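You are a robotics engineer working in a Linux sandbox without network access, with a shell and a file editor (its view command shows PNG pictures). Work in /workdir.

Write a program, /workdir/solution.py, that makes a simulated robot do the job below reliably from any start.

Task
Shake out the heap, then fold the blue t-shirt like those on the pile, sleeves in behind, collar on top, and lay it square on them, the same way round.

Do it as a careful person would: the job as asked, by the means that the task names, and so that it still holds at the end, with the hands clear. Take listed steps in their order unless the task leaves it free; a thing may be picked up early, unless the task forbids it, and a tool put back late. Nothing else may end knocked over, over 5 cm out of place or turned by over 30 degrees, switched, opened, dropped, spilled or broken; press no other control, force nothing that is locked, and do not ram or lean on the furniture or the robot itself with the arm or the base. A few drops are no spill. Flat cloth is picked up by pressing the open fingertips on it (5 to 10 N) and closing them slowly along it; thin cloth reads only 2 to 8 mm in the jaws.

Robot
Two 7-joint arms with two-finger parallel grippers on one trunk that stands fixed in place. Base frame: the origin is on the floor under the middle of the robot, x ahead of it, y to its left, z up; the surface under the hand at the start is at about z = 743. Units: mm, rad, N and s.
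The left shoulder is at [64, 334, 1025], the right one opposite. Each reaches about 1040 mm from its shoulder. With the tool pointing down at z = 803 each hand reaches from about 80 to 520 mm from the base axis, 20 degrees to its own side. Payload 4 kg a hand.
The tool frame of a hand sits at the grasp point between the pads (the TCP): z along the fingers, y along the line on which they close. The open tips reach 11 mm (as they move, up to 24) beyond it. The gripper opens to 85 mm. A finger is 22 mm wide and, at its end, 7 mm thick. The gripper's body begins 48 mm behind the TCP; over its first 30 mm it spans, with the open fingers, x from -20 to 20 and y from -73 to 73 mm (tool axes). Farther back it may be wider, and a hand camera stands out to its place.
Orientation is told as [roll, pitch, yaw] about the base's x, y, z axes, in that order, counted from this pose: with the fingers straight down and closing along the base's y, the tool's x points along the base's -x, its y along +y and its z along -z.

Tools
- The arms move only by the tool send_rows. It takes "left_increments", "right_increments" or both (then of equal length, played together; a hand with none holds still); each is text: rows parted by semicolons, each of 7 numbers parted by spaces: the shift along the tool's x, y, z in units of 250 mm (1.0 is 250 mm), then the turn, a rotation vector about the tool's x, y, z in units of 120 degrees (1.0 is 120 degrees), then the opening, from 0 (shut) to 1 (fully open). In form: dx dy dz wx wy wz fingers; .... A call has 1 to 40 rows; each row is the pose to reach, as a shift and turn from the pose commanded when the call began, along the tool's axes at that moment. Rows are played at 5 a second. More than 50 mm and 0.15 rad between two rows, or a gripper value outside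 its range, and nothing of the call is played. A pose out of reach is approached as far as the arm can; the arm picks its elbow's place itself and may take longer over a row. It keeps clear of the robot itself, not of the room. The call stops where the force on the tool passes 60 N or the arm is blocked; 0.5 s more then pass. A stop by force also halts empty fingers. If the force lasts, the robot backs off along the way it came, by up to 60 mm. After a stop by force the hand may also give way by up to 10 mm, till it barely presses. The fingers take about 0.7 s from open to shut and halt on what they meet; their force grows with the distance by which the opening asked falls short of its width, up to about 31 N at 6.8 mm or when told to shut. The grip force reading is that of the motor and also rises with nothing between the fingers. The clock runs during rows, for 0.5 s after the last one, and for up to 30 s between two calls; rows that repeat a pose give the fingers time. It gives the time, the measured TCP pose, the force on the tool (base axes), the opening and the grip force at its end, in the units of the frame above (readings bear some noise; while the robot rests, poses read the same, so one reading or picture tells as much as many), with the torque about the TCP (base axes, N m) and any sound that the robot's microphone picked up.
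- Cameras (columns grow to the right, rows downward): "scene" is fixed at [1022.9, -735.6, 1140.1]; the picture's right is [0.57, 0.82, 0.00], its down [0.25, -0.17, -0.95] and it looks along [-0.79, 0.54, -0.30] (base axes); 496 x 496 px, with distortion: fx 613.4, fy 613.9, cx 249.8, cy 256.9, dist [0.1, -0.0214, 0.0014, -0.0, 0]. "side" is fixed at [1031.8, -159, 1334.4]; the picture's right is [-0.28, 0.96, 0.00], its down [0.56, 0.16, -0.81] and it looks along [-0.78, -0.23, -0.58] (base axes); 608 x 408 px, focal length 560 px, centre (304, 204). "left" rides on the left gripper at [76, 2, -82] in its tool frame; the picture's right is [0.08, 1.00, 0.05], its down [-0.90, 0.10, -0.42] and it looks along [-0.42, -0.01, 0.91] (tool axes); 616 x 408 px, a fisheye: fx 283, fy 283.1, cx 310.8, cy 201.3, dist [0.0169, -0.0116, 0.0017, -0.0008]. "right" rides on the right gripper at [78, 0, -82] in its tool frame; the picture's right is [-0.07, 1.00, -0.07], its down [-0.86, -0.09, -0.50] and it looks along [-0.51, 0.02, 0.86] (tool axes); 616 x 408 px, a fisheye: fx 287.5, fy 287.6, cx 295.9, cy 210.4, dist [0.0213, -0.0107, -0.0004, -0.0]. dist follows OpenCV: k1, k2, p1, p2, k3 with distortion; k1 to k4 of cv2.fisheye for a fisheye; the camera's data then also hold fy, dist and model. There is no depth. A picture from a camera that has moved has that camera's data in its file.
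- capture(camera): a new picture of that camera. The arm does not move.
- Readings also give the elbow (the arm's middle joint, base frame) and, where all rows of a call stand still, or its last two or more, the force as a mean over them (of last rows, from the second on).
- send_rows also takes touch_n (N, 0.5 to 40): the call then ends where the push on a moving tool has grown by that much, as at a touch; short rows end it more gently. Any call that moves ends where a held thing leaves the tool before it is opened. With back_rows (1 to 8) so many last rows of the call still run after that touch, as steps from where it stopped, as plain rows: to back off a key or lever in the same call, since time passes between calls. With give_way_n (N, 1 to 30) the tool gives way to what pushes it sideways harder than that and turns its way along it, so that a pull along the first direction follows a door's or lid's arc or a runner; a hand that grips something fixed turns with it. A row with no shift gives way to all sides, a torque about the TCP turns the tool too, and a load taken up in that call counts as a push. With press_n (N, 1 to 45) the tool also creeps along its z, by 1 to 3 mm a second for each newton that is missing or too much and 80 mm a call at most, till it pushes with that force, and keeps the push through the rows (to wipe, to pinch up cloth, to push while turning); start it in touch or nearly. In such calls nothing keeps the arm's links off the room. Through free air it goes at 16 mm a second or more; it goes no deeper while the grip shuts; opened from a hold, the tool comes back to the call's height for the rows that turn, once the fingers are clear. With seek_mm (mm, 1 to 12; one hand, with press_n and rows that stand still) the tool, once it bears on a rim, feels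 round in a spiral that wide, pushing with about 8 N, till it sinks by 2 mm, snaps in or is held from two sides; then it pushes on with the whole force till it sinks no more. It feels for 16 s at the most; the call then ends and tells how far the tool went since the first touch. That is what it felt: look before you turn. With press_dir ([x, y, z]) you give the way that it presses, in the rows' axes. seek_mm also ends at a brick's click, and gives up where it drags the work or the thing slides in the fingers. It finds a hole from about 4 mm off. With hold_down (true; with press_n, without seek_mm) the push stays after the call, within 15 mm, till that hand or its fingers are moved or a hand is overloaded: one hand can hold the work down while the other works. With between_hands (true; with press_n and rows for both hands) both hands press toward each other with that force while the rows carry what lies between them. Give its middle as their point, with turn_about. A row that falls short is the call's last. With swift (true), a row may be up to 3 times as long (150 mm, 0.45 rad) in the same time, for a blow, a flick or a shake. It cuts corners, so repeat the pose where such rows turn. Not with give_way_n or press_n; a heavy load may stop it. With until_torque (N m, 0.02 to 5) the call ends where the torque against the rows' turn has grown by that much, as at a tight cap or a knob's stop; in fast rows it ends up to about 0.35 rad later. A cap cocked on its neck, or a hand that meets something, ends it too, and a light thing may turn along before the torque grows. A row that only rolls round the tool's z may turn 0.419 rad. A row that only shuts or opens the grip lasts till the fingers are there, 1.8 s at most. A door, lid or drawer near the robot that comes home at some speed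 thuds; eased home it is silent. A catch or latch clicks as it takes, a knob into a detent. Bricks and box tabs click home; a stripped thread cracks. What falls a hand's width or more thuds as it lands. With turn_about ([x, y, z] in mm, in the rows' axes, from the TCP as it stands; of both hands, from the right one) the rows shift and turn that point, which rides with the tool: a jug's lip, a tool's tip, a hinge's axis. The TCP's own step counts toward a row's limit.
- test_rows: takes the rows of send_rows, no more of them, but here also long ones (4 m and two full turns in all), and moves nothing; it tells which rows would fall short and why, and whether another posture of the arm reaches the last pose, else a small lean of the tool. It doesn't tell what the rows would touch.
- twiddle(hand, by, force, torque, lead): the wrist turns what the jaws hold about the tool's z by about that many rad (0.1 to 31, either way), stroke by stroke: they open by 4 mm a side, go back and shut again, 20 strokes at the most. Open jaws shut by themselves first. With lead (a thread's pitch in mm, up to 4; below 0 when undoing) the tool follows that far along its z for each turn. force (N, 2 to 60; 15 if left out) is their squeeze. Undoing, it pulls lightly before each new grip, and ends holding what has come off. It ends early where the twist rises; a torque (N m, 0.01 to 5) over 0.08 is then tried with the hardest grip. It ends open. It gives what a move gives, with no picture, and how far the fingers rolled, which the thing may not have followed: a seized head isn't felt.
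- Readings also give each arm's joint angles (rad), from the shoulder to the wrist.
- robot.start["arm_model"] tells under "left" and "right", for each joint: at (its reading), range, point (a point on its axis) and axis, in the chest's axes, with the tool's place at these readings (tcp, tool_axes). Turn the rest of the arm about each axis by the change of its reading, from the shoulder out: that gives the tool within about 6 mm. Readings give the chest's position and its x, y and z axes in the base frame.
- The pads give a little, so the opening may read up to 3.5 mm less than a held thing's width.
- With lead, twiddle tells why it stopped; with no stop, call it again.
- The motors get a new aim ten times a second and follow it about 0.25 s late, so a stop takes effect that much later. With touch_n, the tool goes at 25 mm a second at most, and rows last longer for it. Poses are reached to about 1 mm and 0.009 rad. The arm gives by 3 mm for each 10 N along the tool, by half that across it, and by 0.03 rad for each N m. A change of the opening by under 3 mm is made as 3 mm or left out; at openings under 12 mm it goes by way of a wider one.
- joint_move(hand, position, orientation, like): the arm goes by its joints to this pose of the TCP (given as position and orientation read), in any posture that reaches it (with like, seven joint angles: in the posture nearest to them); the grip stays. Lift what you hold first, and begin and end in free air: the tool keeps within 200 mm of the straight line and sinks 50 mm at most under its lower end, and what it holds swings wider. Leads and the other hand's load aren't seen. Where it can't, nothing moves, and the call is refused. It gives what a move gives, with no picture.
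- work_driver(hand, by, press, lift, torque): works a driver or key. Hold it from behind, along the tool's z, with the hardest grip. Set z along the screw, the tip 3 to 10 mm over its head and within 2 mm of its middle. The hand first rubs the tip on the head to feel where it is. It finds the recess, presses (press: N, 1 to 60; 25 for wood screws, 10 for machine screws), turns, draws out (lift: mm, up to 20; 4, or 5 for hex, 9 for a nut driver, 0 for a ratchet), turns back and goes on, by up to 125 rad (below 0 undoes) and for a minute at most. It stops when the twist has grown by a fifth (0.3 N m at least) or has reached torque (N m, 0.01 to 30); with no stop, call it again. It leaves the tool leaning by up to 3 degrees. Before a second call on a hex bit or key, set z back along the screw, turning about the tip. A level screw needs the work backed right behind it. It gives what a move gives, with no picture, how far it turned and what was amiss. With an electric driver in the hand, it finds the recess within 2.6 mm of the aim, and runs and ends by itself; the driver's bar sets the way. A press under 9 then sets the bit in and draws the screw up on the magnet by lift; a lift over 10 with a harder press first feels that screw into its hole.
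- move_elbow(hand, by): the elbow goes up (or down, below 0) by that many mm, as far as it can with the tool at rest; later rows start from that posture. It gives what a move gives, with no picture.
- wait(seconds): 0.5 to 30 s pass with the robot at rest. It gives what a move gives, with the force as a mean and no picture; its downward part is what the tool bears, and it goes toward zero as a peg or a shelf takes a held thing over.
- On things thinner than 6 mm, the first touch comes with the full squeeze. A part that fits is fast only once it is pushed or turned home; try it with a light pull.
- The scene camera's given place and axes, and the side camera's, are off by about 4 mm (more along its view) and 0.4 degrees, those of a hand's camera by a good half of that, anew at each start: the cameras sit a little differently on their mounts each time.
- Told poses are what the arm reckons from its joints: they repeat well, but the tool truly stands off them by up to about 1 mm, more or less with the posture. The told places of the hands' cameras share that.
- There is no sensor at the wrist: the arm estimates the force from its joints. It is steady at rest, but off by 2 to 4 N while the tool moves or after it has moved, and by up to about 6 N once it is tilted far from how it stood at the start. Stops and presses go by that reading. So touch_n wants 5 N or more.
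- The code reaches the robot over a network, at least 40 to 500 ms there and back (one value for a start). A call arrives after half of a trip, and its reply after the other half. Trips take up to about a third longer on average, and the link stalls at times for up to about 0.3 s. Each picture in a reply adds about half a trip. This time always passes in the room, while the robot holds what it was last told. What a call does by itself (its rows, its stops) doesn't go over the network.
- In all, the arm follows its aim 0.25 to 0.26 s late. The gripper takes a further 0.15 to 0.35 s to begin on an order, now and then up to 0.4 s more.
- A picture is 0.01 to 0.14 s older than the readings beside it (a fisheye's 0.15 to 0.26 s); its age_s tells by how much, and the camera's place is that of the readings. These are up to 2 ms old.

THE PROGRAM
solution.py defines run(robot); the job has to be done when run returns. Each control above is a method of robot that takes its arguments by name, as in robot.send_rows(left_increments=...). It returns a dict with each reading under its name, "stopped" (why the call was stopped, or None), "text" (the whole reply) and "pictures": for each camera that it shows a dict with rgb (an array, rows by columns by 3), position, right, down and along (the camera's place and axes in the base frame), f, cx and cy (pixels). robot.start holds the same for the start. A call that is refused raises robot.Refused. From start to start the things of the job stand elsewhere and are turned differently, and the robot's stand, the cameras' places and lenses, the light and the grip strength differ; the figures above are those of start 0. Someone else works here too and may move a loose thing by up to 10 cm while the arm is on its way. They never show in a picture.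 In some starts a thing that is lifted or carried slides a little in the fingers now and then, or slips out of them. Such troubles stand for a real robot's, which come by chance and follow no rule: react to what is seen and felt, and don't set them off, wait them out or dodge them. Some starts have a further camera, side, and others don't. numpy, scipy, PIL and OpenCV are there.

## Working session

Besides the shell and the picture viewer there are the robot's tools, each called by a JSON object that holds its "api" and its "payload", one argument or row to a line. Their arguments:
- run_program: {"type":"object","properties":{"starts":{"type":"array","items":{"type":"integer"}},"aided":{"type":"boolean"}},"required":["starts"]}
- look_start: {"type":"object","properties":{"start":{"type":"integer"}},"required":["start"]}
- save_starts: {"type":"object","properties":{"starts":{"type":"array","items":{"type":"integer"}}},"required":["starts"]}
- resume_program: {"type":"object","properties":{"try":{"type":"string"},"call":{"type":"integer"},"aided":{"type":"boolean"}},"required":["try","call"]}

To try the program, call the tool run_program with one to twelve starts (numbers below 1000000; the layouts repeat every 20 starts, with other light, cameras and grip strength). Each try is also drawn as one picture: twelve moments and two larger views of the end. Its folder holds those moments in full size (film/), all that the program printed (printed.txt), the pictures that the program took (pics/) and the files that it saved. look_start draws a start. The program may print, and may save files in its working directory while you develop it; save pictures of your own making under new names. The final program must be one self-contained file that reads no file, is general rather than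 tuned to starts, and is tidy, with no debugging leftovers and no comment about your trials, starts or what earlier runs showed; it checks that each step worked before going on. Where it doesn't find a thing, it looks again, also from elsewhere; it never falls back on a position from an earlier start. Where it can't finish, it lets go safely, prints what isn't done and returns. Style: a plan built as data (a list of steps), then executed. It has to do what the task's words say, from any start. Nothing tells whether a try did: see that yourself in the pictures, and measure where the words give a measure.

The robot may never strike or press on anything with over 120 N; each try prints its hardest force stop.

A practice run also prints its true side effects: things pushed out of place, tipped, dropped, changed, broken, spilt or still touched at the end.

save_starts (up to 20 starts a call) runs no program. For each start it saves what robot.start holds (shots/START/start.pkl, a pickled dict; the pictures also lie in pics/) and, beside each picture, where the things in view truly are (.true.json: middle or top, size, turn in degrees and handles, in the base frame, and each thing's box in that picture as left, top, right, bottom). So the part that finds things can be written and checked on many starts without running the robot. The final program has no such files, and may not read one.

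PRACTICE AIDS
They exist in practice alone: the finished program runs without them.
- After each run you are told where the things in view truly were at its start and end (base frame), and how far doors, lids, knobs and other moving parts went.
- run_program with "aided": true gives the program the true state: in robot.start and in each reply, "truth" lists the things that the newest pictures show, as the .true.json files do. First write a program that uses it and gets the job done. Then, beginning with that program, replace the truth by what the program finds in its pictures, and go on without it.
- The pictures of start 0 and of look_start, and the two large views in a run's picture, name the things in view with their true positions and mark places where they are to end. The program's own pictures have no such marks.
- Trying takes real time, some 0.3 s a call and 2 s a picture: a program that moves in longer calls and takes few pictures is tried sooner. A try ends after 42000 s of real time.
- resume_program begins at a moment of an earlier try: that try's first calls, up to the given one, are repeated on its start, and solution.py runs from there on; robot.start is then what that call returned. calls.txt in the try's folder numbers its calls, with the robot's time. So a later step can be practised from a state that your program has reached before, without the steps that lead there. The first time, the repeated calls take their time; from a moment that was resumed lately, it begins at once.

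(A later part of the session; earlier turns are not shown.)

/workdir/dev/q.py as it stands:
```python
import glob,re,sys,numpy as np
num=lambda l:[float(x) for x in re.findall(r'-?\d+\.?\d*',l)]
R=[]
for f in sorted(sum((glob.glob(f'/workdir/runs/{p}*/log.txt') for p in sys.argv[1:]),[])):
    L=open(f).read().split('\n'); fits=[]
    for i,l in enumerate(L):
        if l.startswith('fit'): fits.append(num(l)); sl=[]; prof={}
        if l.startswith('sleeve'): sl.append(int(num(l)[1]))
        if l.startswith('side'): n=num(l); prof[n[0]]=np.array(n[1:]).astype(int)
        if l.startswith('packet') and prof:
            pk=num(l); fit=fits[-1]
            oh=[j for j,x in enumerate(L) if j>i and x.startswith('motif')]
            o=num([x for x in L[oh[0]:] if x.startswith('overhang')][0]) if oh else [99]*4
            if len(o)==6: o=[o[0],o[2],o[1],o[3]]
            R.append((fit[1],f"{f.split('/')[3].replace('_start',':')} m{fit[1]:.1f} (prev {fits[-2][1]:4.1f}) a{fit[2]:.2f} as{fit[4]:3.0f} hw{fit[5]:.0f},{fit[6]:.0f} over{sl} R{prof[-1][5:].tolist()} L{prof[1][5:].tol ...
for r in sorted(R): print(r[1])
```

```bash
cd /workdir && sed -n 420,820p dev/main.py
```

```text
        rows, columns = camera['rgb'].shape[:2]
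        seen = (theta < 1.0) & (column > 2) & (column < columns - 3) & (row > 2) & (row < rows - 3)
        seen &= ~self.behind_fingers(rays)
        if pile:
            for height in (z, pile.top):
                seen &= pile.box.beyond(self.eye[:2] + rays[..., :2] * (self.eye[2] - height) / (self.eye[2] - z)) > 16
        colour = cv2.remap(camera['rgb'], column.astype('f4'), row.astype('f4'), cv2.INTER_LINEAR) + 6.0
        return colour / np.median(colour[seen & WORK_AREA], axis=0), seen * -rays[..., 2] / np.linalg.norm(rays, axis=-1)

    def behind_fingers(self, rays):
        axes, half = self.tool.axes, self.tool.gap / 2
        eye, rays = (self.eye - self.tool.p) @ axes, rays @ axes
        hidden = np.zeros(MAP_X.shape, bool)
        for face in (14, -14):
            share = (face - eye[0]) / np.minimum(rays[..., 0], -1e-6)
            y, z = abs(eye[1] + share * rays[..., 1]), eye[2] + share * rays[..., 2]
            hidden |= (share < 1) & (z < 15) & (y < half + 16 + np.clip(-5 - z, 0, 45)) & ((y > half - 5) | (z < -22))
        return hidden


def mosaic(views):
    """Flattened pictures as one, each cell taken from where it is seen most steeply."""
    weights = [steep[..., None] ** 24 for _, steep in views]
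    colour = (sum(view[0] * weight for view, weight in zip(views, weights)) + 1e-30) / (sum(weights) + 1e-30)
    return colour, np.max([steep for _, steep in views], axis=0)


def find_table_edge(colour, steep):
    """The near edge of the table, as a frame whose v runs onto the table."""
    shade = np.log(colour)
    change = np.linalg.norm(np.roll(shade, 2, 0) - np.roll(shade, -2, 0), axis=-1)
    seen = ndimage.binary_erosion(steep > 0, iterations=2)
    y = np.arange(-900, -100, 8.0)
    lines = []
    for x in np.arange(226, 450, 2.0):
        for slope in np.arange(-0.2, 0.2, 0.005):
            cells = to_cell(np.column_stack([x + slope * (y + 500), y]))
            sample = np.sort(change[cells][seen[cells]])
            if len(sample) > 30 and sample[len(sample) * 3 // 10] > 0.06:
                lines.append((sample[len(sample) * 3 // 10], x, slope))
    if not lines:
        return None
    outermost = max(x for _, x, _ in lines)
    _, x, slope = max(line for line in lines if line[1] > outermost - 16)
    return Frame((x, -500), -np.arctan(slope))


Pile = namedtuple('Pile', 'box top motif')
Rim = namedtuple('Rim', 'sides ends bulge')


def find_folded(picture, z):
    """The rectangle and the middle of the motif of a folded shirt whose top is near that height."""
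    colour, _ = picture.flatten(z)
    found = []
    cloth = ndimage.binary_fill_holes(ndimage.binary_closing(is_blue(colour), iterations=5))
    for patch in patches(ndimage.binary_opening(cloth, iterations=2), 20000):
        motif = patches(patch & is_motif(colour), 800)
        box = Box(contour(patch), 0.0)
        if motif and area(patch) > 0.82 * box.width * box.length:
            found.append((area(patch) / (box.width * box.length), patch, box, MAP[motif[0]].mean(0)))
    if not found:
        return None
    _, patch, box, motif = max(found, key=lambda entry: entry[0])
    inside = ndimage.binary_erosion(patch, iterations=3)

    def pale_tail(direction):
        """The motif has a pale string, which hangs away from the collar."""
        u, v = Frame(motif, direction).local(MAP)
        red = colour[..., 0][inside & (abs(u) < 18) & (v < -54) & (v > -95)]
        return np.percentile(red, 95) if len(red) else 0

    return Box(contour(patch), max(box.direction + np.arange(4) * np.pi / 2, key=pale_tail)), motif


Fit = namedtuple('Fit', 'misfit matrix collar')


class Shirt:
    """The shirt as it is seen lying on the table."""

    def __init__(self, mask, colour):
        self.mask = mask
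        self.points, self.outline = MAP[mask], contour(mask)
        self.centre = self.points.mean(0)
        self.openness = area(mask) / cv2.contourArea(PATTERN.astype('f4'))
        motif = mask & is_motif(colour)
        self.face_up = area(motif) > 400
        self.motif = MAP[motif].mean(0) if self.face_up else None

    def corners(self):
        disc = cv2.getStructuringElement(cv2.MORPH_ELLIPSE, (35, 35)).astype('f4')
        filled = cv2.filter2D(self.mask.astype('f4'), -1, disc / disc.sum())[to_cell(self.outline)]
        filled = ndimage.gaussian_filter1d(filled, 2.0, mode='wrap')
        sharpest = filled == ndimage.minimum_filter1d(filled, 41, mode='wrap')
        return list(self.outline[sharpest & (filled < max(0.39, filled.min() + 0.04))])

    def edge_point(self, near, outward):
        """Where the cloth ends on a line through a point."""
        u, v = Frame(near, angle(outward)).local(self.points)
        along = np.sort(v[(abs(u) < 8) & (abs(v) < 70)])
        if len(along) < 4:
            raise Setback('an edge of the shirt is not where it should be')
        return near + outward * (along[-4:].mean() + 1)

    def corner_grip(self, corner):
        """The place, the closing direction and the opening for pinching up a corner."""
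        inward = unit(self.points[distance(self.points, corner) < 45].mean(0) - corner)
        return corner + inward * 20, across(inward), 50.0

    def pattern_grip(self, fit, point):
        """The same for a point of the pattern."""
        if point[1] == SHOULDER[1]:
            up = fit.collar.ahead
            return self.edge_point(fit.collar.place(0, point[1] - NECK[1]) + unit(fit.matrix[0]) * point[0], up) - up * 9, up, 38.0
        place = np.array([*point, 1]) @ fit.matrix
        outward = unit(np.array([np.sign(point[0]), -1 if point[1] == HEM[1] else 0]) @ fit.matrix[:2])
        away = distance(self.outline, place)
        near = self.outline[away < away.min() + 50]
        return self.corner_grip(near[np.argmax(near @ outward)])

    def half_widths(self, frame, side, stations):
        u, v = frame.local(self.points)
        return np.array([np.max(side * u[abs(v - station) < 12], initial=0) for station in stations])

    def find_collar(self, matrix):
        """The frame in which the pattern's collar and shoulders best match the outline."""
        top = resample(PATTERN, 4)
        top = top[top[:, 1] > 405] - NECK
        miss = np.ones(MAP_X.shape)
        miss[to_cell(self.outline)] = 0
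        miss = np.minimum(ndimage.distance_transform_edt(miss) * CELL, 12)
        guess = np.array([*NECK, 1]) @ matrix
        near = self.outline[np.argsort(distance(self.outline, guess))[:70]]
        found = []
        for direction in angle(matrix[1]) + np.arange(-0.4, 0.41, 0.04):
            axes = Frame((0, 0), direction)
            spots = np.vstack([near + axes.ahead * v for v in range(-6, 7, 2)])
            mean = miss[to_cell(spots[:, None] + top @ np.array([axes.left, axes.ahead]))].mean(1)
            mean += (distance(spots, guess) / 40) ** 2
            found.append((mean.min(), Frame(spots[mean.argmin()], direction)))
        return min(found, key=lambda entry: entry[0])[1]

    def fit(self):
        """The affine map from the pattern to the table that suits the outline best."""
        tree = cKDTree(self.outline)
        model = resample(PATTERN, 10)
        lifted = np.column_stack([model, np.ones(len(model))])
        trust = np.where(abs(model[:, 0]) > 156, 0.2, 1.0)
        fits = []
        for direction in np.arange(0, 2 * np.pi, 0.4):
            up = heading(direction)
            matrix = np.vstack([-across(up), up, self.centre - 225 * up])
            for i in range(40):
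                miss, nearest = tree.query(lifted @ matrix)
                target, weight = self.outline[nearest], trust / (1 + (miss / max(8, 40 - 2 * i)) ** 2)
                if i < 20:
                    middle, aim = (np.average(p, axis=0, weights=weight) for p in (model, target))
                    m = (model - middle).T @ ((target - aim) * weight[:, None])
                    right = unit([m[0, 0] + m[1, 1], m[0, 1] - m[1, 0]])
                    matrix = np.vstack([right, across(right), aim - middle @ np.vstack([right, across(right)])])
                else:
                    root = np.sqrt(weight)[:, None]
                    matrix = np.linalg.lstsq(lifted * root, target * root, rcond=None)[0]
            misfit = np.average(np.minimum(miss, 30), weights=trust) + 20 * abs(np.linalg.svd(matrix[:2])[1] - 1).sum()
            if self.face_up:
                misfit += distance(self.motif, np.array([*MOTIF, 1]) @ matrix) / 15
            else:
                matrix[0] *= -1
            fits.append((misfit, matrix))
        misfit, matrix = min(fits, key=lambda entry: entry[0])
        return Fit(misfit, matrix, self.find_collar(matrix))


# ---------------------------------------------------------------- the job

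class Job:
    def __init__(self, robot):
        self.arms = Arms(robot)
        self.table, self.expected = NOMINAL_TABLE, SEARCH_SPOTS[1]
        self.table_edge = self.pile = self.rim = self.seat = self.shirt = self.body = self.packet = self.fold_middle = None
        self.stackings = 0
        self.count = 0  # DEV

    def snap(self, *cameras):  # DEV
        for c in cameras:  # DEV
            if c in self.arms.robot.start['pictures']: self.arms.robot.capture(camera=c)  # DEV
    def stage(self, tag, frame):  # DEV
        r = self.arms.robot.capture(camera='right')  # DEV
        for t in r.get('truth') or []:  # DEV
            if t['name'] == 'blue t-shirt': note('  T', tag, [[int(v) for v in (*frame.local(np.array(c[:2])), c[2] - self.seat)] for c in t['own_corners'] + [t['neck'], self.arms.pose['right'].tips]], t['top_z'] - self.seat)  # DEV
    def keep(self, name, pictures):  # DEV
        self.count += 1  # DEV
        cams = [dict(p.camera, tool=(p.tool.p, p.tool.axes), gap=p.tool.gap, truth=p.truth) for p in pictures]  # DEV
        pickle.dump((cams, self.table), open(f'{name}{self.count:02d}.pkl', 'wb'))  # DEV
        for t in pictures[-1].truth or []:  # DEV
            if t['name'] == 'blue t-shirt': note(' truth', name, self.count, [[int(v) for v in c] for c in t['own_corners'] + [t['neck']]], t['lies_open'], t['top_z'])  # DEV

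    # Looking.

    def look(self, spot):
        """Takes a picture from above a spot, with the left hand out of the way."""
        arms = self.arms
        home = arms.shoulder['right'][:2]
        bearing = arms.bearing('right', np.array(spot))
        spot = home + heading(bearing) * np.clip(distance(spot, home) - 40, 340, 800)
        aside = np.maximum(arms.shoulder['left'][:2] + (400, -40), (0, spot[1] + 240))
        arms.move({'left': arms.reach('left', at(aside, self.table + 300), gap=OPEN),
                   'right': arms.reach('right', at(spot, self.table + 330), lean=heading(bearing) * 0.35, gap=OPEN)}, rest=1)
        for hand in HANDS:
            arms.untwist(hand)
        return Picture(arms)

    def view_pile(self, spot, z):
        """Measures the folded shirt on top near a spot; the shift of its motif between two views gives its height."""
        pictures = [self.look(spot), self.look(spot - np.array([0, 160]))]
        views = [find_folded(picture, z) for picture in pictures]
        self.last_views = pictures  # DEV
        if not all(views):
            return None
        a, b = ((motif - picture.eye[:2]) / (z - picture.eye[2]) for (_, motif), picture in zip(views, pictures))
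        top = z + (views[1][1] - views[0][1]) @ (a - b) / ((a - b) @ (a - b))
        view = find_folded(pictures[0], top)
        if view: note('pile', view[0].origin, np.degrees(view[0].direction), view[0].width, view[0].length, top, np.array(view[0].local(view[1])))  # DEV
        return view and Pile(view[0], top, view[1])

    def check_pile(self):
        """Follows the pile if it has been moved, and tells whether its top is bare."""
        old = self.pile
        seen = self.view_pile(old.box.origin, old.top)
        if seen and distance(seen.box.origin, old.box.origin) > 30:
            seen = self.view_pile(seen.box.origin, old.top)
        bare = bool(seen) and max(abs(seen.top - old.top), abs(seen.box.width - old.box.width),
                                  abs(seen.box.length - old.box.length)) < 10
        if bare:
            self.pile = seen
        return bare

    def survey(self, height=6.0):
        """Looks at the shirt until all of its outline has been seen from well above."""
        spots = [self.expected, *SEARCH_SPOTS]
        allowed = self.table_edge.local(MAP)[1] > -30
        off_board = (self.pile.box.beyond(MAP) > BOARD_RIM + 14) & (self.table_edge.local(MAP)[1] > 10)
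        views, shirt = [], None
        pictures = []  # DEV
        while spots and len(views) < 9:
            picture = self.look(spots.pop(0))
            views.append(picture.flatten(self.table + height, self.pile))
            pictures.append(picture)  # DEV
            colour, steep = mosaic(views)
            motif = ndimage.binary_dilation(is_motif(colour) & off_board, iterations=2)
            found = patches(ndimage.binary_fill_holes(is_blue(colour) | motif) & allowed, 3000)
            if found:
                shirt = Shirt(found[0], colour)
                outline = shirt.outline[self.pile.box.beyond(shirt.outline) > BOARD_RIM]
                quality = ndimage.minimum_filter(steep, 7)[to_cell(outline)]
                spots = []
                if len(outline) and quality.min() < 0.88:
                    worst = outline[np.argmin(quality)]
                    spots = [worst + unit(shirt.centre - worst) * 70]
        self.keep('map', pictures)  # DEV
        if not shirt:
            raise Setback('the shirt is not on the table')
        self.shirt, self.expected = shirt, shirt.centre
        return shirt

    def view_rim(self):
        """How far the pile reaches to its sides and to its ends, seen from straight above them, and its largest bulge."""
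        box, sides, ends, bulges = self.pile.box, [], [], []
        pictures = []  # DEV
        for side in (1, -1):
            picture = self.look(box.place(side * (box.width / 2 + 15), side * (box.length / 2 + 15)))
            pictures.append(picture)  # DEV
            found = patches(is_blue(picture.flatten(self.seat)[0]) & (box.beyond(MAP) < 70), 20000)
            if not found:
                raise Setback('the pile is not in its place')
            u, v = side * np.array(box.local(contour(found[0])))
            sides.append(u.max())
            ends.append(v.max())
            bulges.append(u.max() - np.median(u[u > abs(v)]))
        note('overhang', np.array(sides) - box.width / 2, np.array(ends) - box.length / 2, np.array(bulges)); self.keep('rim', pictures)  # DEV
        return Rim(np.array(sides), np.array(ends), max(bulges))

    def feel(self, spot, highest, lowest):
        """The height of what lies under a spot."""
        def station(z):
            return {'right': self.arms.reach('right', at(spot, z))}
        self.arms.move(station(highest + 60), station(highest), rest=2)
        if not self.arms.move(station(lowest), step=4, touch_n=6):
            raise Setback('no surface was felt')
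        height = self.arms.pose['right'].tips[2] - 0.3
        self.arms.move(station(height + 100))
        return height

    # Taking hold and laying down.

    def clear_of_pile(self, pose):
        ring = np.arange(12) * np.pi / 6
        x, y, z = pose.axes.T
        hull = np.vstack([pose.p - back * z + np.outer(np.cos(ring) * deep, x) + np.outer(np.sin(ring) * (wide + share * pose.gap), y)
                          for back, deep, wide, share in HAND_SECTIONS])
        away = self.pile.box.beyond(hull[:, :2])
        return not np.any((away < 20) & (hull[:, 2] < self.seat + 5) | (away < BOARD_RIM + 2) & (hull[:, 2] < self.table + 12))

    def grasp_pose(self, hand, spot, closing, gap, slack=1.57, swing=0.0, splay=0.0):
        """Both fingertips on the table, closing within slack of a direction, with room to swing the wrist later."""
        bearing = self.arms.bearing(hand, spot)
        middle = bearing - np.clip(swing / 2, -0.6, 0.6)
        options = []
        for off in np.linspace(-slack, slack, 17):
            for turn in {centre + wrap(angle(closing) + np.pi / 2 + off - centre, np.pi) for centre in (bearing, middle)}:
                for tilt in np.arange(splay, 1.1, 0.04):
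                    pose = Pose(np.zeros(3), heading(turn) * tilt, turn, gap)
                    pose = pose.shifted(at(spot, self.table - PRESS[hand]) - pose.tips)
                    if self.arms.reaches(hand, pose):
                        if self.clear_of_pile(pose):
                            sideways = tilt * np.sin(turn - bearing)
                            wound = max(0, abs(turn + swing - bearing) - 2.0)
                            options.append((off ** 2 + tilt ** 2 + 6 * sideways ** 2 + 2 * wound ** 2, pose))
                        break
        if not options:
            raise Setback('the cloth cannot be reached')
        return min(options, key=lambda option: option[0])[1]

    def pair_poses(self, left, right):
        """Poses of both hands for two grips."""
        facing = facing_of(left[0], right[0])
        if abs(facing - 0.2) > 1.92 or distance(left[0], right[0]) < 160:
            raise Setback('the hands would be in each other\'s way')
        poses = {hand: self.grasp_pose(hand, *grip, swing=FACING - facing) for hand, grip in zip(HANDS, (left, right))}
        if not self.arms.can_move(raised(poses, 70), poses):
            raise Setback('the arms would be in each other\'s way')
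        note('pair', left[0], right[0], np.degrees(facing), *[f'({np.linalg.norm(q.lean):.2f} {q.turn:.2f})' for q in poses.values()])  # DEV
        return poses

    def room_for(self, outline, length):
        """A frame, at the left hand's grip, in which an outline lies on free table and in that hand's reach."""
        axes = Frame((0, 0), FACING)
        grid = np.meshgrid(np.arange(NEAREST_X, 600, 5), self.pile.box.origin[1] - np.arange(100, 600, 5))
        spots = np.stack(grid, -1).reshape(-1, 2)
        cloth = spots[:, None] + np.vstack([outline, outline + (0, 80)]) @ np.array([axes.left, axes.ahead])
        room = np.minimum(self.pile.box.beyond(cloth) - BOARD_RIM, self.table_edge.local(cloth)[1] - 8).min(1)
        reach = np.maximum(*(distance(spots + axes.ahead * s, self.arms.shoulder['left'][:2]) for s in (0, length)))
        best = np.argmin((reach / 900) ** 12 + 0.5 * np.exp(-room / 20))
        note('room', spots[best], reach[best], room[best])  # DEV
        return Frame(spots[best], FACING)

    def shake(self, poses):
        self.arms.move(poses)
        self.arms.play({hand: [pose.shifted(UP * -depth) for depth in (65, 0, 65, 0, 30)]
                        for hand, pose in poses.items()}, swift=True)

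    def trail(self):
        """Lifts and shakes what the right hand holds, and draws it out on the table, its lowest end to the left."""
        arms = self.arms
        track = self.room_for(resample(np.array([(60, -90), (60, 90), (-420, 90), (-420, -90)]), 20), 0)

        def station(u, height, tilt):
            spot = track.place(u, 0)
            return {'right': arms.reach('right', at(spot, self.table + height), lean=heading(arms.bearing('right', spot)) * tilt)}
        held = arms.pose['right']
        arms.move({'right': arms.reach('right', at(held.tips, max(held.tips[2], self.table + 200)), held.turn)})
        self.shake(station(-60, 620, 0.9))
        arms.move(station(0, 480, 0.7), station(-440, 30, 0.1))
        arms.let_go('right')
        self.expected = track.place(-250, 0)

    def lay_out(self, poses, hold):
        """Lifts the shirt with both hands, pulls it taut, shakes it and lays it down toward the robot."""
        arms = self.arms
        outline = hanging_outline(hold or BY_HEM)
        track = self.room_for(outline, outline[:, 1].max() - 25)
        arms.pinch(poses)
        pair = Pair(arms)

        def station(v, height, gap=0.0):
            return pair.at(track.place(-pair.width / 2, v), self.table + height, FACING, gap)
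        left = arms.pose['left'].tips[:2]
        uncrossed = Frame(left + track.ahead * max(0, LIFTING_X - left[0]), min(pair.facing, 0.9))
        arms.move(pair.at(uncrossed.place(-pair.width / 2, 0), self.table + 170, uncrossed.direction), station(240, 460), rest=2)
        if hold and hold.left[1] == SHOULDER[1]:
            pair.width = max(pair.width, 2 * SHOULDER[0]) + 7
        else:
            # The left hand rests, so that it feels the first light pull.
            slack, pull, widest = np.array(arms.reading['left_force'][:2]), 0.0, min(pair.width + 150, 500)
            while pull < TAUT and pair.width < widest:
                pair.width += 20 if pull < TAUT / 3 else 11
                arms.move({'right': station(240, 460)['right']})
                pull = (slack - arms.reading['left_force'][:2]) @ track.left
                note('pull', pair.width, pull, arms.reading['left_force'], arms.reading['left_grasp_force'])  # DEV
            self.shake(station(240, 460))
        far = max(v for v in range(0, 511, 10) if v <= 240 or track.place(-pair.width, v)[0] < 990 and all(
            distance(track.place(u, v), arms.shoulder[hand][:2]) < 975 for hand, u in zip(HANDS, (0, -pair.width))))
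        note('width', pair.width, far)  # DEV
        arms.move(station(far, 435), station(200, 178), station(45, 24), station(0, 10))
        arms.release(station(0, 10, 36), station(-8, 40, 36), station(-8, 85, 36))
        self.expected = track.place(-pair.width / 2, 200)
        return track.origin, track.place(-pair.width, 0)

    def stroke(self, start, end):
        """Draws the right fingertips just above two flat layers, to turn back cloth that lies folded on them."""
```

```bash
cd /workdir && sed -n 820,1230p dev/main.py
```

```text
        """Draws the right fingertips just above two flat layers, to turn back cloth that lies folded on them."""
        arms = self.arms
        way = unit(end - start)
        first, last = (self.grasp_pose('right', spot, across(way), 20.0, slack=0.5) for spot in (start, end))
        last = arms.reach('right', last.tips, first.turn, max(first.lean, last.lean, key=np.linalg.norm), first.gap)
        first, last = ({'right': pose.shifted(UP * SKIM)} for pose in (first, last))
        arms.move(raised(first, 70), raised(first, 20), rest=1)
        arms.move(first, first, last, last, raised(last, 70), step=20)

    def take_corner(self):
        """Pinches, with the right hand, the corner of the shirt that stands out farthest."""
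        shirt = self.shirt
        for corner in sorted(shirt.corners(), key=lambda c: -distance(c, shirt.centre)):
            if self.table_edge.local(corner)[1] > 15:
                try:
                    pose = self.grasp_pose('right', *shirt.corner_grip(corner))
                except Setback:
                    continue
                return self.arms.pinch({'right': pose})
        inner = shirt.points[np.argmin(distance(shirt.points, shirt.centre))]
        return self.arms.pinch({'right': self.grasp_pose('right', inner, (0, 1), 60.0)})

    def take_off_pile(self):
        spot = self.pile.box.origin
        height = self.feel(spot, self.seat + 60, self.table - 5)
        self.arms.pinch({'right': self.arms.reach('right', at(spot, height), gap=50.0)})

    def put_down(self):
        """Lays down whatever is still held and lifts the hands clear."""
        arms = self.arms
        arms.gripping = ()
        held = [hand for hand in HANDS if arms.holds(hand)]
        for hand in HANDS:
            if hand not in held[-1:]:
                arms.let_go(hand)
                aside = arms.shoulder[hand][:2] + ((400, -40) if hand == 'left' else (350, -450))
                arms.move({hand: arms.reach(hand, at(aside, self.table + 300), gap=OPEN)})
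        if 'right' in held:
            arms.gripping = ('right',)
            self.trail()
        elif held:
            track = self.room_for(hanging_outline(HOLDS[1]), 380)
            arms.move(*({'left': arms.reach('left', at(track.place(-20, v), self.table + height))} for v, height in ((330, 480), (60, 30))))
            arms.let_go('left')

    # Choosing how to spread the shirt.

    def lies_ready(self, fit, tries):
        """Whether the shirt is flat on its front with the collar near; after a few tries, drooping sleeves will do."""
        shirt = self.shirt
        up = unit(fit.matrix[1])
        body = Frame(np.array([0, 200, 1]) @ fit.matrix, angle(up))
        aside, ahead = body.local(fit.collar.origin)
        self.body = Frame(body.place(aside / 2, ahead - NECK[1]), body.direction)
        hem, waist, sleeve = np.minimum(*(shirt.half_widths(self.body, side, (30, 200, SLEEVE_GRIP)) for side in (1, -1)))
        note('fit', self.count, fit.misfit, shirt.openness, shirt.face_up, np.degrees(angle(-up)), aside, hem, waist, sleeve)  # DEV
        slack = np.clip(tries - 1, 0, 2)
        return (fit.misfit < 5.0 + 0.3 * slack and abs(aside) < 10 + 2 * slack and sleeve > (150 if slack else 175)
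                and min(hem, waist) > 135 and shirt.openness > 0.89 and not shirt.face_up and abs(wrap(angle(-up) - FACING)) < 0.25)

    def candidate_grips(self, fit, history):
        """Pairs of grips, the most promising first, each with its hold if the pattern is recognised."""
        shirt = self.shirt
        holds = [hold for hold, _ in history]
        for hold in HOLDS:
            uses = len(list(takewhile(lambda used: used == hold, holds[::-1]))) if hold == BY_SHOULDERS else holds.count(hold)
            if fit.misfit < hold.misfit * 0.84 ** uses and shirt.openness > 0.63:
                try:
                    yield [shirt.pattern_grip(fit, point) for point in hold[:2]], hold
                except Setback:
                    continue
        if holds.count(None) > 4:
            return
        corners = [c for c in shirt.corners() if self.table_edge.local(c)[1] > 10]
        pairs = list(permutations(corners, 2))
        if not history:
            pairs = sorted((p for p in pairs if distance(*p) > 280), key=lambda p: -distance(*p))
        else:
            last = history[-1][1]
            hem_wide = [200 < distance(*places) < 310 for _, places in history]
            if hem_wide[-1] and not any(hem_wide[-2:-1]):
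                pairs.sort(key=lambda p: distance(p, last).sum())
            else:
                pairs = [p for p in pairs if distance(p, last).max() > 90]
                if holds.count(None) == 3:
                    pairs.sort(key=lambda p: -(p[0] + p[1]) @ heading(FACING))
                else:
                    pairs.sort(key=lambda p: distance(p[0], last[0]))
                    pairs.sort(key=lambda p: 2 * distance(p, last[0]).min() + abs(distance(*p) - 290)
                               + 100 * abs(wrap(angle(p[1] - p[0]) - FACING, np.pi)))
        for pair in pairs[:10]:
            yield [shirt.corner_grip(corner) for corner in pair], None

    # Folding.

    def fold_over(self, start, end, outward, height=16):
        """Lays what the right hand holds over in an arc from start to end."""
        arms = self.arms
        held = arms.pose['right']
        radius = distance(start, end) / 2
        swing = -1.7 * wrap(held.turn + np.pi / 2 - angle(outward), np.pi)
        way = []
        for t in np.linspace(0, 1, max(5, int(radius / 16)) + 1):
            spot = start + (end - start) * (1 - np.cos(np.pi * t)) / 2
            z = self.table + 0.5 * radius * np.sin(np.pi * t) + 12 + t * (height - 12)
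            way.append({'right': arms.reach('right', at(spot, z), held.turn + swing * t, held.lean + outward * 0.5 * t)})
        arms.move(*way)
        opened = arms.pose['right']._replace(gap=40.0)
        arms.release({'right': opened}, {'right': opened.shifted(at(outward * -20, 70))})

    def fold_sleeve(self, side, v, line, height):
        """Lays what lies beyond the fold line at v onto the back."""
        body = self.body
        outward = body.left * side
        edge = self.shirt.edge_point(body.place(side * self.shirt.half_widths(body, side, [v])[0], v), outward)
        spot, over = edge - outward * 23, side * body.local(edge)[0] - line
        note('sleeve', v, over)  # DEV
        self.arms.pinch({'right': self.grasp_pose('right', spot, unit(outward - body.ahead * 0.25), 30.0, slack=0.5)})
        self.fold_over(spot, spot + body.ahead * 8 - outward * max(2 * over + 0.8 * height - 75, over + 12), outward, height)

    def fold_corner(self, side, corner, line, hem):
        """Lays a corner of the hem onto the back."""
        body = self.body
        outward = body.left * side
        spot, over = self.shirt.edge_point(corner + body.ahead * 20, outward), side * body.local(corner)[0] - line
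        inset = max(5, BOARD_RIM + 34 - self.pile.box.beyond(spot))
        note('corner', over, hem, inset)  # DEV
        self.arms.pinch({'right': self.grasp_pose('right', spot - outward * inset, outward, 34.0, slack=0.5)})
        self.fold_over(spot - outward * (inset + 13), body.place(side * (max(line - over - 19, -2) + inset), hem + 27), outward)

    def widen_flap(self, side, line, hem):
        """Gathers a corner that has come over with the sleeve, without the cloth beneath, and draws it farther in."""
        body = self.body
        outward = body.left * side
        edge = self.shirt.edge_point(body.place(side * line, hem + 27), outward)
        gap = min(HEM[0] + 25 - side * body.local(edge)[0], 80)
        note('widen', gap)  # DEV
        pose = self.grasp_pose('right', edge - outward * (gap / 2 - 5), outward, gap, slack=0.3)
        self.arms.pinch({'right': pose.shifted(UP * SKIM)}, toward=outward)
        self.fold_over(edge, body.place(side * (2 * line - HEM[0] + 14), hem + 21), outward)

    def narrow_pair(self, spots, closing, gap):
        """Poses for both hands close together, the left one leaning away from the right."""
        return {hand: self.grasp_pose(hand, spot, closing, gap, slack=0.2, splay=splay)
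                for hand, spot, splay in zip(HANDS, spots, (SPLAY, 0.0))}

    def pinch_fold(self, inset, least):
        """Takes the folded shirt with both hands at its far edge, about that far from its sides."""
        packet = self.packet
        ends = [self.shirt.edge_point(packet.place(u, packet.length / 2), packet.ahead) for u in (50, -50)]
        fold = Frame(np.mean(ends, axis=0), facing_of(*ends))
        left, right = (side * (self.shirt.half_widths(fold, side, [-30])[0] - inset) for side in (1, -1))
        # The left hand leans out over its side and gathers more cloth, so it stands farther in and nearer to the fold.
        spots = fold.place(max(left - 6, NARROW[0]), -15), fold.place(min(right, NARROW[1]), -18)
        self.fold_middle = fold.place((left + right) / 2, 0)
        note('grips', left, right, np.degrees(fold.direction - packet.direction))  # DEV
        self.arms.pinch(self.narrow_pair(spots, fold.ahead, 48.0), toward=-fold.ahead, least=least)

    # The steps of the plan.

    def look_around(self):
        pictures = []
        for spot in SEARCH_SPOTS:
            pictures.append(self.look(spot))
            view = len(pictures) > 2 and find_folded(pictures[-1], self.table + 40)
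            rough = view and self.view_pile(view[0].origin, self.table + 40)
            self.pile = rough and self.view_pile(rough.box.origin, rough.top)
            if self.pile:
                break
        else:
            raise Setback('no pile of folded shirts was found')
        self.keep('all', pictures + self.last_views)  # DEV
        colour, steep = mosaic([picture.flatten(self.table) for picture in pictures])
        cloth = is_blue(colour) & WORK_AREA
        self.table_edge = find_table_edge(colour, steep) or Frame((MAP_X[cloth].min() - 40, 0), 0.0)
        bare = (ndimage.distance_transform_edt(~cloth & (steep > 0.7)) * CELL > 100) & (self.table_edge.local(MAP)[1] > 80)
        if not bare.any():
            raise Setback('there is no free place on the table')
        spots = MAP[bare]
        self.table = self.feel(spots[np.argmin(distance(spots, SEARCH_SPOTS[1]))], NOMINAL_TABLE + 30, NOMINAL_TABLE - 40)
        self.seat = self.feel(self.pile.box.origin, self.pile.top + 35, self.pile.top - 20)
        note('table', self.table, self.seat, self.table_edge.origin, self.table_edge.direction)  # DEV

    def shake_out(self):
        bare = self.check_pile()
        try:
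            self.survey(height=12)
            self.take_corner()
        except Setback:
            if bare or self.arms.gripping:
                raise
            self.take_off_pile()
        self.trail()

    def spread(self):
        history, turned_over = [], False
        for _ in range(16):
            if time.time() - T0 > 4300: raise Setback('time')  # DEV
            self.check_pile()
            fit = self.survey().fit()
            # Turning the shirt over rolls its collar, which one more laying puts right.
            if self.lies_ready(fit, [hold for hold, _ in history].count(BY_SHOULDERS)) and not turned_over:
                return
            if turned_over and fit.misfit > 6.5:
                track = Frame(np.mean(history[-1][1], axis=0), FACING)
                self.stroke(track.place(0, 70), track.place(0, -55))
                fit = self.survey().fit()
                note('stroked', self.count, fit.misfit)  # DEV
            for grips, hold in self.candidate_grips(fit, history):
                try:
                    poses = self.pair_poses(*grips)
                except Setback:
                    continue
                note('HOLD', hold and HOLDS.index(hold), len(history))  # DEV
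                history.append((hold, self.lay_out(poses, hold)))
                turned_over = self.shirt.face_up and hold and hold[:2] == BY_SHOULDERS[:2]
                break
            else:
                note('HOLD trail')  # DEV
                self.take_corner()
                self.trail()
                history, turned_over = [], False
        raise Setback('the shirt does not come to lie flat')

    def fold_side(self, side, height):
        line = self.pile.box.width / 2 - 3
        stations = np.arange(196, 400, 20)
        tapered = False
        for _ in range(8):
            body = self.body
            u, v = body.local(self.shirt.points)
            corner = np.argmax(np.where(v < 185, side * u - 0.3 * v, -np.inf))
            hem = body.local(self.shirt.edge_point(body.place(0, 10), -body.ahead))[1]
            over = self.shirt.half_widths(body, side, stations) - line
            other_side = self.shirt.half_widths(body, -side, stations - 40)
            note('side', side, self.shirt.half_widths(body, side, np.arange(30, 391, 40)))  # DEV
            if over.min() < -21:
                break
            try:
                if over[stations == SLEEVE_GRIP] > 50:
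                    self.fold_sleeve(side, SLEEVE_GRIP, line, height)
                elif 0 < side * u[corner] - line < 44 and not tapered:
                    tapered = True
                    self.widen_flap(side, line - TAPER, hem)
                elif side * u[corner] - line > 22:
                    self.fold_corner(side, self.shirt.points[corner], line - TAPER, hem)
                    tapered = True
                elif over.max() > 30:
                    self.fold_sleeve(side, min(stations[over.argmax()], 370), line, height + 5)
                else:
                    return
            except Slip:
                note('SLIP')  # DEV
                self.arms.let_go('right')
            dragged = np.median(other_side - self.survey().half_widths(body, -side, stations - 40))
            self.body = Frame(body.place(side * dragged, 0), body.direction)
            note('dragged', dragged)  # DEV
        raise Setback('a side is not folded straight')

    def fold_hem(self):
        arms, body, shirt = self.arms, self.body, self.shirt
        left, right = (shirt.half_widths(body, side, (20, 50, 300, 375)) for side in (1, -1))
        lower, upper = ((left - right) / 2).reshape(2, 2).mean(1)
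        neck = Frame(np.mean([shirt.edge_point(body.place(upper + u, 405), body.ahead) for u in (-25, 25)], axis=0), angle(-body.ahead))
        spots = [shirt.edge_point(body.place(lower - u, 10), neck.ahead) - neck.ahead * 23 for u in NARROW]
        arms.pinch(self.narrow_pair(spots, neck.ahead, 32.0))
        pair = Pair(arms, SPLAY)
        start, end = pair.centre, neck.place(np.mean(NARROW), 55)

        def station(share, height, gap=0.0):
            return pair.at(start + (end - start) * share, self.table + height,
                           pair.facing + wrap(neck.direction - pair.facing) * share, gap)
        arms.move(station(0.045, 40), station(0.12, 80), station(0.24, 115), station(0.4, 130), station(0.6, 112),
                  station(0.82, 72), station(1, 38), step=36)
        arms.release(station(1, 38, 36), station(1.04, 100, 36))
        self.expected = neck.place(0, 105)

    def inspect(self):
        shirt, others = self.survey(height=14), self.pile.box
        packet = self.packet = Box(shirt.outline, angle(-self.body.ahead))
        note('packet', packet.origin, np.degrees(wrap(packet.direction - self.body.direction, np.pi)), packet.width, packet.length, area(shirt.mask) / packet.width / packet.length); self.stage('hem', packet)  # DEV
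        if packet.width < 215: return  # DEV
        if abs(packet.width - others.width - 7) > 17 or abs(packet.length - others.length - 6) > 16:
            raise Setback('the folded shirt is not the size of the others')
        if area(shirt.mask) < 0.8 * packet.width * packet.length:
            raise Setback('the folded shirt is not square')

    def take_packet(self):
        if not self.check_pile():
            raise Setback('the top of the pile is not bare')
        self.rim = self.view_rim()
        for inset in (22, 28):
            try:
                return self.pinch_fold(inset, ALL_LAYERS)
            except Slip:
                note('THIN')  # DEV
                self.inspect()
        return self.pinch_fold(25, FIRM)

    def stack(self):
        arms = self.arms
        # Leaning a little more, the left hand keeps the flap on its side shut.
        pair, box = Pair(arms, min(np.linalg.norm(arms.pose['left'].lean) + 0.2, 0.95)), self.pile.box
        fold = Frame(pair.centre, pair.facing)
        track = Frame(box.place(-fold.local(self.fold_middle)[0], 37 - box.length / 2), box.direction)

        def station(v, height, gap=0.0):
            return pair.at(track.place(0, v), self.seat + height, track.direction, gap)
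        # Hanging by its fold, the shirt turns its front away; drawn in over the pile's far edge, it lies down smooth.
        arms.move(*(pair.at(fold.place(0, -back), self.table + height, fold.direction)
                    for back, height in ((25, 70), (130, 175), (140, 275))), station(226, 230), station(226, 167), step=33, rest=1)
        self.stage('above', box)  # DEV
        arms.move(station(181, 156), station(21, 34), station(0, 16), step=22)
        self.stage('laid', box)  # DEV
        arms.release(station(0, 16, 30), rest=2)
        self.stackings += 1
        arms.move(station(-43, 16, 30), station(-43, 120, 30), step=25)

    def verify(self):
        box = self.pile.box
        seen = self.view_pile(box.origin, self.seat + 22)
        self.keep('top', self.last_views); self.snap('scene')  # DEV
        if not seen or seen.top < self.pile.top + 12:
            raise Setback('the shirt does not lie folded on the pile')
        note('motif', np.array(box.local(seen.motif)), np.array(box.local(seen.box.origin)), np.degrees(wrap(seen.box.direction - box.direction, np.pi / 2)), box.beyond(seen.box.points).max())  # DEV
        rim, leeway = self.view_rim(), min(2 * (self.stackings - 1), 4)
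        sides, ends = rim.sides - self.rim.sides, rim.ends - self.rim.ends
        if rim.bulge > 12 or max(sides.max() - 13, sides.sum() - 20, ends.max() - 15) > leeway:
            raise Setback('the shirt sticks out over the pile')
        aside, ahead = box.local(seen.motif)[0], (seen.motif - self.pile.motif) @ box.ahead
        if abs(aside) > 14 + leeway or not -leeway < ahead < 40 or abs(wrap(seen.box.direction - box.direction, np.pi / 2)) > 0.1:
            raise Setback('the shirt does not lie square on the pile')


def hanging_outline(hold):
    """The outline that a shirt laid out from a hold will have, counted from the left hand's grip."""
    outline, inset = resample(PATTERN, 15), 0
    if hold.left[1] != SHOULDER[1]:
        outline[:, 0], inset = np.clip(outline[:, 0], -185, 185), 15
    u, v = Frame(hold.left, facing_of(np.array(hold.left), hold.right)).local(outline)
    return np.column_stack([u + inset, v * np.sign(v.mean()) - 22])


# What is to be done, by which action with which arguments, to which step a setback leads back,
# and until what time on the robot's clock, in s, going back is worth it.
Step = namedtuple('Step', 'what action arguments back_to until', defaults=[3600])
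PLAN = [
    Step('find the pile and the table', Job.look_around, (), 0, 300),
    Step('shake out the heap', Job.shake_out, (), 1),
    Step('spread the shirt on its front', Job.spread, (), 2),
    Step('fold in the first sleeve', Job.fold_side, (-1, 17), 2),
    Step('fold in the second sleeve', Job.fold_side, (1, 25), 2),
    Step('fold the hem up to the collar', Job.fold_hem, (), 1),
    Step('see that it is folded like the others', Job.inspect, (), 1),
    Step('take it by its fold', Job.take_packet, (), 1),
    Step('lay it on the pile, collar on top', Job.stack, (), 1),
    Step('see that it lies square and flat', Job.verify, (), 1, 2400),
]
MOST_SETBACKS = 40


def run(robot):
    job = Job(robot)
    index = setbacks = 0
    while index < len(PLAN):
        step = PLAN[index]
        note('STEP', step.what)  # DEV
        try:
            step.action(job, *step.arguments)
            index += 1
        except (Setback, robot.Refused) as trouble:
            print(f'Could not {step.what}: {trouble}.')
            note('SETBACK', trouble); job.snap('scene', 'side')  # DEV
            for _ in range(3):
                try:
                    job.put_down()
                    break
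                except (Setback, robot.Refused) as more:
                    print(f'While letting go: {more}.')
            setbacks += 1
            if time.time() - T0 > (3000 if step.back_to == 2 else 2300): setbacks = 99  # DEV
            if setbacks >= MOST_SETBACKS or job.arms.reading['clock'] > step.until:
                print('Not done: ' + '; '.join(rest.what for rest in PLAN[index:]) + '.')
                return
            index = step.back_to
    print('The shirt lies folded on the pile.')
```

```bash
cd /workdir && python3 dev/off.py 044; python3 dev/q.py 044; ls runs | tail -15
```

```text
044:222 W183 L196 sq0.90 g69,-70 skew -0.6 pdir  14 hands -3.7 | rel box 14.5 motif  15.4 rim  8.5 rot  1.8 v -6.4| [6.7, 7.6] [6.7, 6.7] [13.0, 5.3, 3.4, 4.7]
044:223 W174 L208 sq0.92 g66,-66 skew -0.3 pdir  37 hands -4.5 | rel box  1.3 motif  10.0 rim  2.4 rot -2.5 v  0.4| [7.6, 9.4] [6.8, 7.2] [1.9, 8.3, 6.2, 2.1]
044:226 W212 L218 sq0.89 g73,-74 skew  0.5 pdir -12 hands -3.8 | rel box  2.9 motif  -3.5 rim  4.8 rot  0.4 v  4.8| [7.6, 7.6] [6.8, 6.8] [27.5, 17.0, 25.5, 2.6]
044:228 W191 L222 sq0.90 g72,-75 skew -4.2 pdir  14 hands -3.9 | rel box  0.0 motif   3.6 rim -0.1 rot -2.4 v  5.6| [8.8, 8.1] [7.5, 7.3] [4.7, 17.8, 12.8, 1.4]
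044:230 W178 L214 sq0.90 g68,-67 skew  2.6 pdir  -6 hands -4.3 | rel box -1.1 motif   2.9 rim  1.5 rot -0.2 v -8.6| [7.1, 7.6] [7.1, 6.9] [1.8, 5.0, 7.5, 13.7]
044:232 W174 L217 sq0.92 g65,-55 skew -0.8 pdir  16 hands-10.0 | rel box  5.1 motif  17.8 rim 11.9 rot  5.1 v  2.8| [6.4, 6.0] [6.4, 4.8] [8.5, 15.4, 4.7, 0.5]
044:235 W188 L212 sq0.88 g72,-47 skew  6.2 pdir  17 hands-13.9 | rel box 14.2 motif  12.5 rim 15.9 rot  2.0 v  4.5| [8.0, 3.6] [7.6, 3.6] [17.5, 15.5, 13.5, 1.0]
044:237 W198 L219 sq0.91 g78,-73 skew  1.0 pdir  -4 hands -3.6 | rel box 13.7 motif  15.6 rim 17.8 rot  4.2 v  7.1| [7.6, 8.0] [7.1, 6.3] [33.5, 18.8, 5.2, 0.1]
044:239 W170 L205 sq0.94 g64,-62 skew  1.4 pdir   3 hands -6.8 | rel box 10.4 motif   6.7 rim 10.6 rot -2.8 v -7.2| [8.5, 8.1] [7.6, 7.6] [9.6, 5.5, 2.0, 12.4]
044:247 W192 L205 sq0.90 g66,-63 skew -3.0 pdir   0 hands -5.9 | rel box -1.9 motif -10.8 rim -4.0 rot -4.4 v-10.0| [7.9, 6.8] [7.6, 6.5] [4.1, 5.5, 24.0, 15.8]
044:239 m3.7 (prev 10.1) a0.95 as  5 hw154,148 over[142, 144] R[81, 80, 81, 82, 83] L[86, 86, 89, 90, 89] W170 L205 sq0.94 oh 10,2
044:230 m3.7 (prev  3.7) a0.95 as  8 hw151,149 over[90, 148] R[87, 88, 86, 95, 97] L[89, 87, 85, 84, 78] W178 L214 sq0.90 oh 2,8
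044:232 m3.9 (prev  5.0) a0.96 as  1 hw156,156 over[109, 112] R[83, 84, 86, 90, 90] L[72, 75, 78, 84, 86] W174 L217 sq0.92 oh 8,5
044:247 m4.1 (prev  5.0) a0.93 as -1 hw153,152 over[96, 50, 146] R[95, 103, 104, 109, 105] L[67, 76, 81, 81, 79] W189 L210 sq0.91 oh 4,24
044:223 m4.2 (prev  5.9) a0.95 as  8 hw157,147 over[97, 147] R[79, 79, 77, 81, 85] L[87, 90, 93, 91, 91] W174 L208 sq0.92 oh 2,6
044:237 m4.4 (prev  4.6) a0.94 as 12 hw154,150 over[91, 121] R[90, 93, 97, 104, 105] L[96, 96, 96, 95, 91] W198 L219 sq0.91 oh 34,5
044:226 m4.5 (prev  4.4) a0.92 as -2 hw153,156 over[70, 91] R[94, 101, 104, 110, 111] L[100, 100, 102, 102, 100] W212 L218 sq0.89 oh 28,26
044:228 m4.7 (prev  4.5) a0.94 as  9 hw156,150 over[92, 106] R[88, 90, 90, 91, 87] L[92, 93, 95, 95, 88] W191 L222 sq0.90 oh 5,13
044:225 m4.8 (prev  5.5) a0.95 as  6 hw156,154 over[122, 136] R[92, 89, 89, 91, 86] L[76, 74, 76, 81, 80] W186 L217 sq0.88 oh 99,99
044:235 m5.0 (prev  7.3) a0.92 as  4 hw155,152 over[81, 116] R[87, 90, 93, 98, 96] L[77, 78, 79, 83, 83] W188 L213 sq0.89 oh 18,14
044:222 m5.0 (prev  9.3) a0.95 as 10 hw153,147 over[132, 124] R[78, 82, 82, 85, 80] L[91, 95, 96, 96, 92] W183 L196 sq0.90 oh 13,3
043_start220
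043_start221
043_start227
044_start222
044_start223
044_start224
044_start225
044_start226
044_start228
044_start230
044_start232
044_start235
044_start237
044_start239
044_start247
```

```bash
cd /workdir && cat dev/off.py dev/q.py dev/mk.sh dev/sub.py; cat dev/top.py | head -60
```

```text
import glob,re,sys,numpy as np
num=lambda l:[float(x) for x in re.findall(r'-?\d+\.?\d*',l)]
R=[]
for f in sorted(sum((glob.glob(f'/workdir/runs/{p}*/log.txt') for p in sys.argv[1:]),[])):
    L=open(f).read().split('\n')
    for i,l in enumerate(L):
        if l.startswith('packet'): pk=num(l)
        if l.startswith('pile'): pl=num(l)
        if l.startswith('grips'): g=num(l); pile=pl; rows=[x for x in L[i:i+14] if len(re.findall(r' w\d\.',x))==2]
        if l.startswith('motif'):
            mo=num(l); oh=num([x for x in L[i:] if x.startswith('overhang')][0])
            if len(oh)==6: oh=[oh[0],oh[2],oh[1],oh[3]]
            P=lambda x:[np.array(eval(a))[:2] for a in re.findall(r'[lr](\[[^]]*\])',x)]
            W=lambda x:[float(a) for a in re.findall(r' w([\d.]+)',x)]
            a=np.radians(pile[2]); left=np.array([-np.sin(a),np.cos(a)])
            hc=(np.mean(P(rows[-1]),0)-pile[:2])@left
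            print(f.split('/')[3].replace('_start',':'),f'W{pk[3]:.0f} L{pk[4]:.0f} sq{pk[5]:.2f} g{g[0]:.0f},{g[1]:.0f} skew{g[2]:5.1f} pdir{pile[2]:4.0f} hands{hc:5.1f} | rel box{mo[2]-hc:5.1f} motif{mo[0]-hc:6.1f} rim{(oh[0]-oh[2])/2-hc:5.1f} rot{mo[4]:5.1f} v{mo[3]:5.1f}|',W(rows[0]),W(rows[1]),oh)
import glob,re,sys,numpy as np
num=lambda l:[float(x) for x in re.findall(r'-?\d+\.?\d*',l)]
R=[]
for f in sorted(sum((glob.glob(f'/workdir/runs/{p}*/log.txt') for p in sys.argv[1:]),[])):
    L=open(f).read().split('\n'); fits=[]
    for i,l in enumerate(L):
        if l.startswith('fit'): fits.append(num(l)); sl=[]; prof={}
        if l.startswith('sleeve'): sl.append(int(num(l)[1]))
        if l.startswith('side'): n=num(l); prof[n[0]]=np.array(n[1:]).astype(int)
        if l.startswith('packet') and prof:
            pk=num(l); fit=fits[-1]
            oh=[j for j,x in enumerate(L) if j>i and x.startswith('motif')]
            o=num([x for x in L[oh[0]:] if x.startswith('overhang')][0]) if oh else [99]*4
            if len(o)==6: o=[o[0],o[2],o[1],o[3]]
            R.append((fit[1],f"{f.split('/')[3].replace('_start',':')} m{fit[1]:.1f} (prev {fits[-2][1]:4.1f}) a{fit[2]:.2f} as{fit[4]:3.0f} hw{fit[5]:.0f},{fit[6]:.0f} over{sl} R{prof[-1][5:].tolist()} L{prof[1][5:].tolist()} W{pk[3]:.0f} L{pk[4]:.0f} sq{pk[5]:.2f} oh {o[0]:.0f},{o[2]:.0f}")); prof={}
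for r in sorted(R): print(r[1])
cd /workdir
if [ "$1" = final ]; then grep -v '# DEV$' dev/main.py | cat -s > /tmp/s.py; grep -v '# DEV$' dev/main.py > solution.py; else cat dev/main.py $1 > solution.py; fi
python3 -m py_compile solution.py
def sub(*pairs,f='/workdir/dev/main.py'):
    s=open(f).read()
    for a,b in zip(pairs[::2],pairs[1::2]):
        assert s.count(a)==1,(s.count(a),a)
        s=s.replace(a,b)
    open(f,'w').write(s)
"""top.py pkl... : true state of the stacked shirt in the pile's frame"""
import sys,pickle,json,numpy as np
sys.path.insert(0,'/workdir/dev')
from main import Frame
def pile_frame(f):
    n=int(f.split('start')[1].split('/')[0])%20
    T=[t for t in json.load(open(f'/workdir/shots/{n}/pics/000_left.true.json'))['things'] if t['name'].startswith('folded')][0]
    return Frame(T['centre'][:2],np.radians(T['yaw']+90)),T
if __name__=='__main__':
  for f in sys.argv[1:]:
    cams,table=pickle.load(open(f,'rb')); fr,T=pile_frame(f)
    t=[t for t in cams[0]['truth'] if t['name']=='blue t-shirt'][0]
    L=lambda p: [int(round(v)) for v in fr.local(np.array(p[:2]))]
    print(f[5:-4],'box',[L(c) for c in t['corners']],'own',[L(c) for c in t['own_corners']],'N',L(t['neck']),'top',int(t['top_z']-table-49),t['lies_open'])
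  if len(sys.argv)==2: print(t,T)
```

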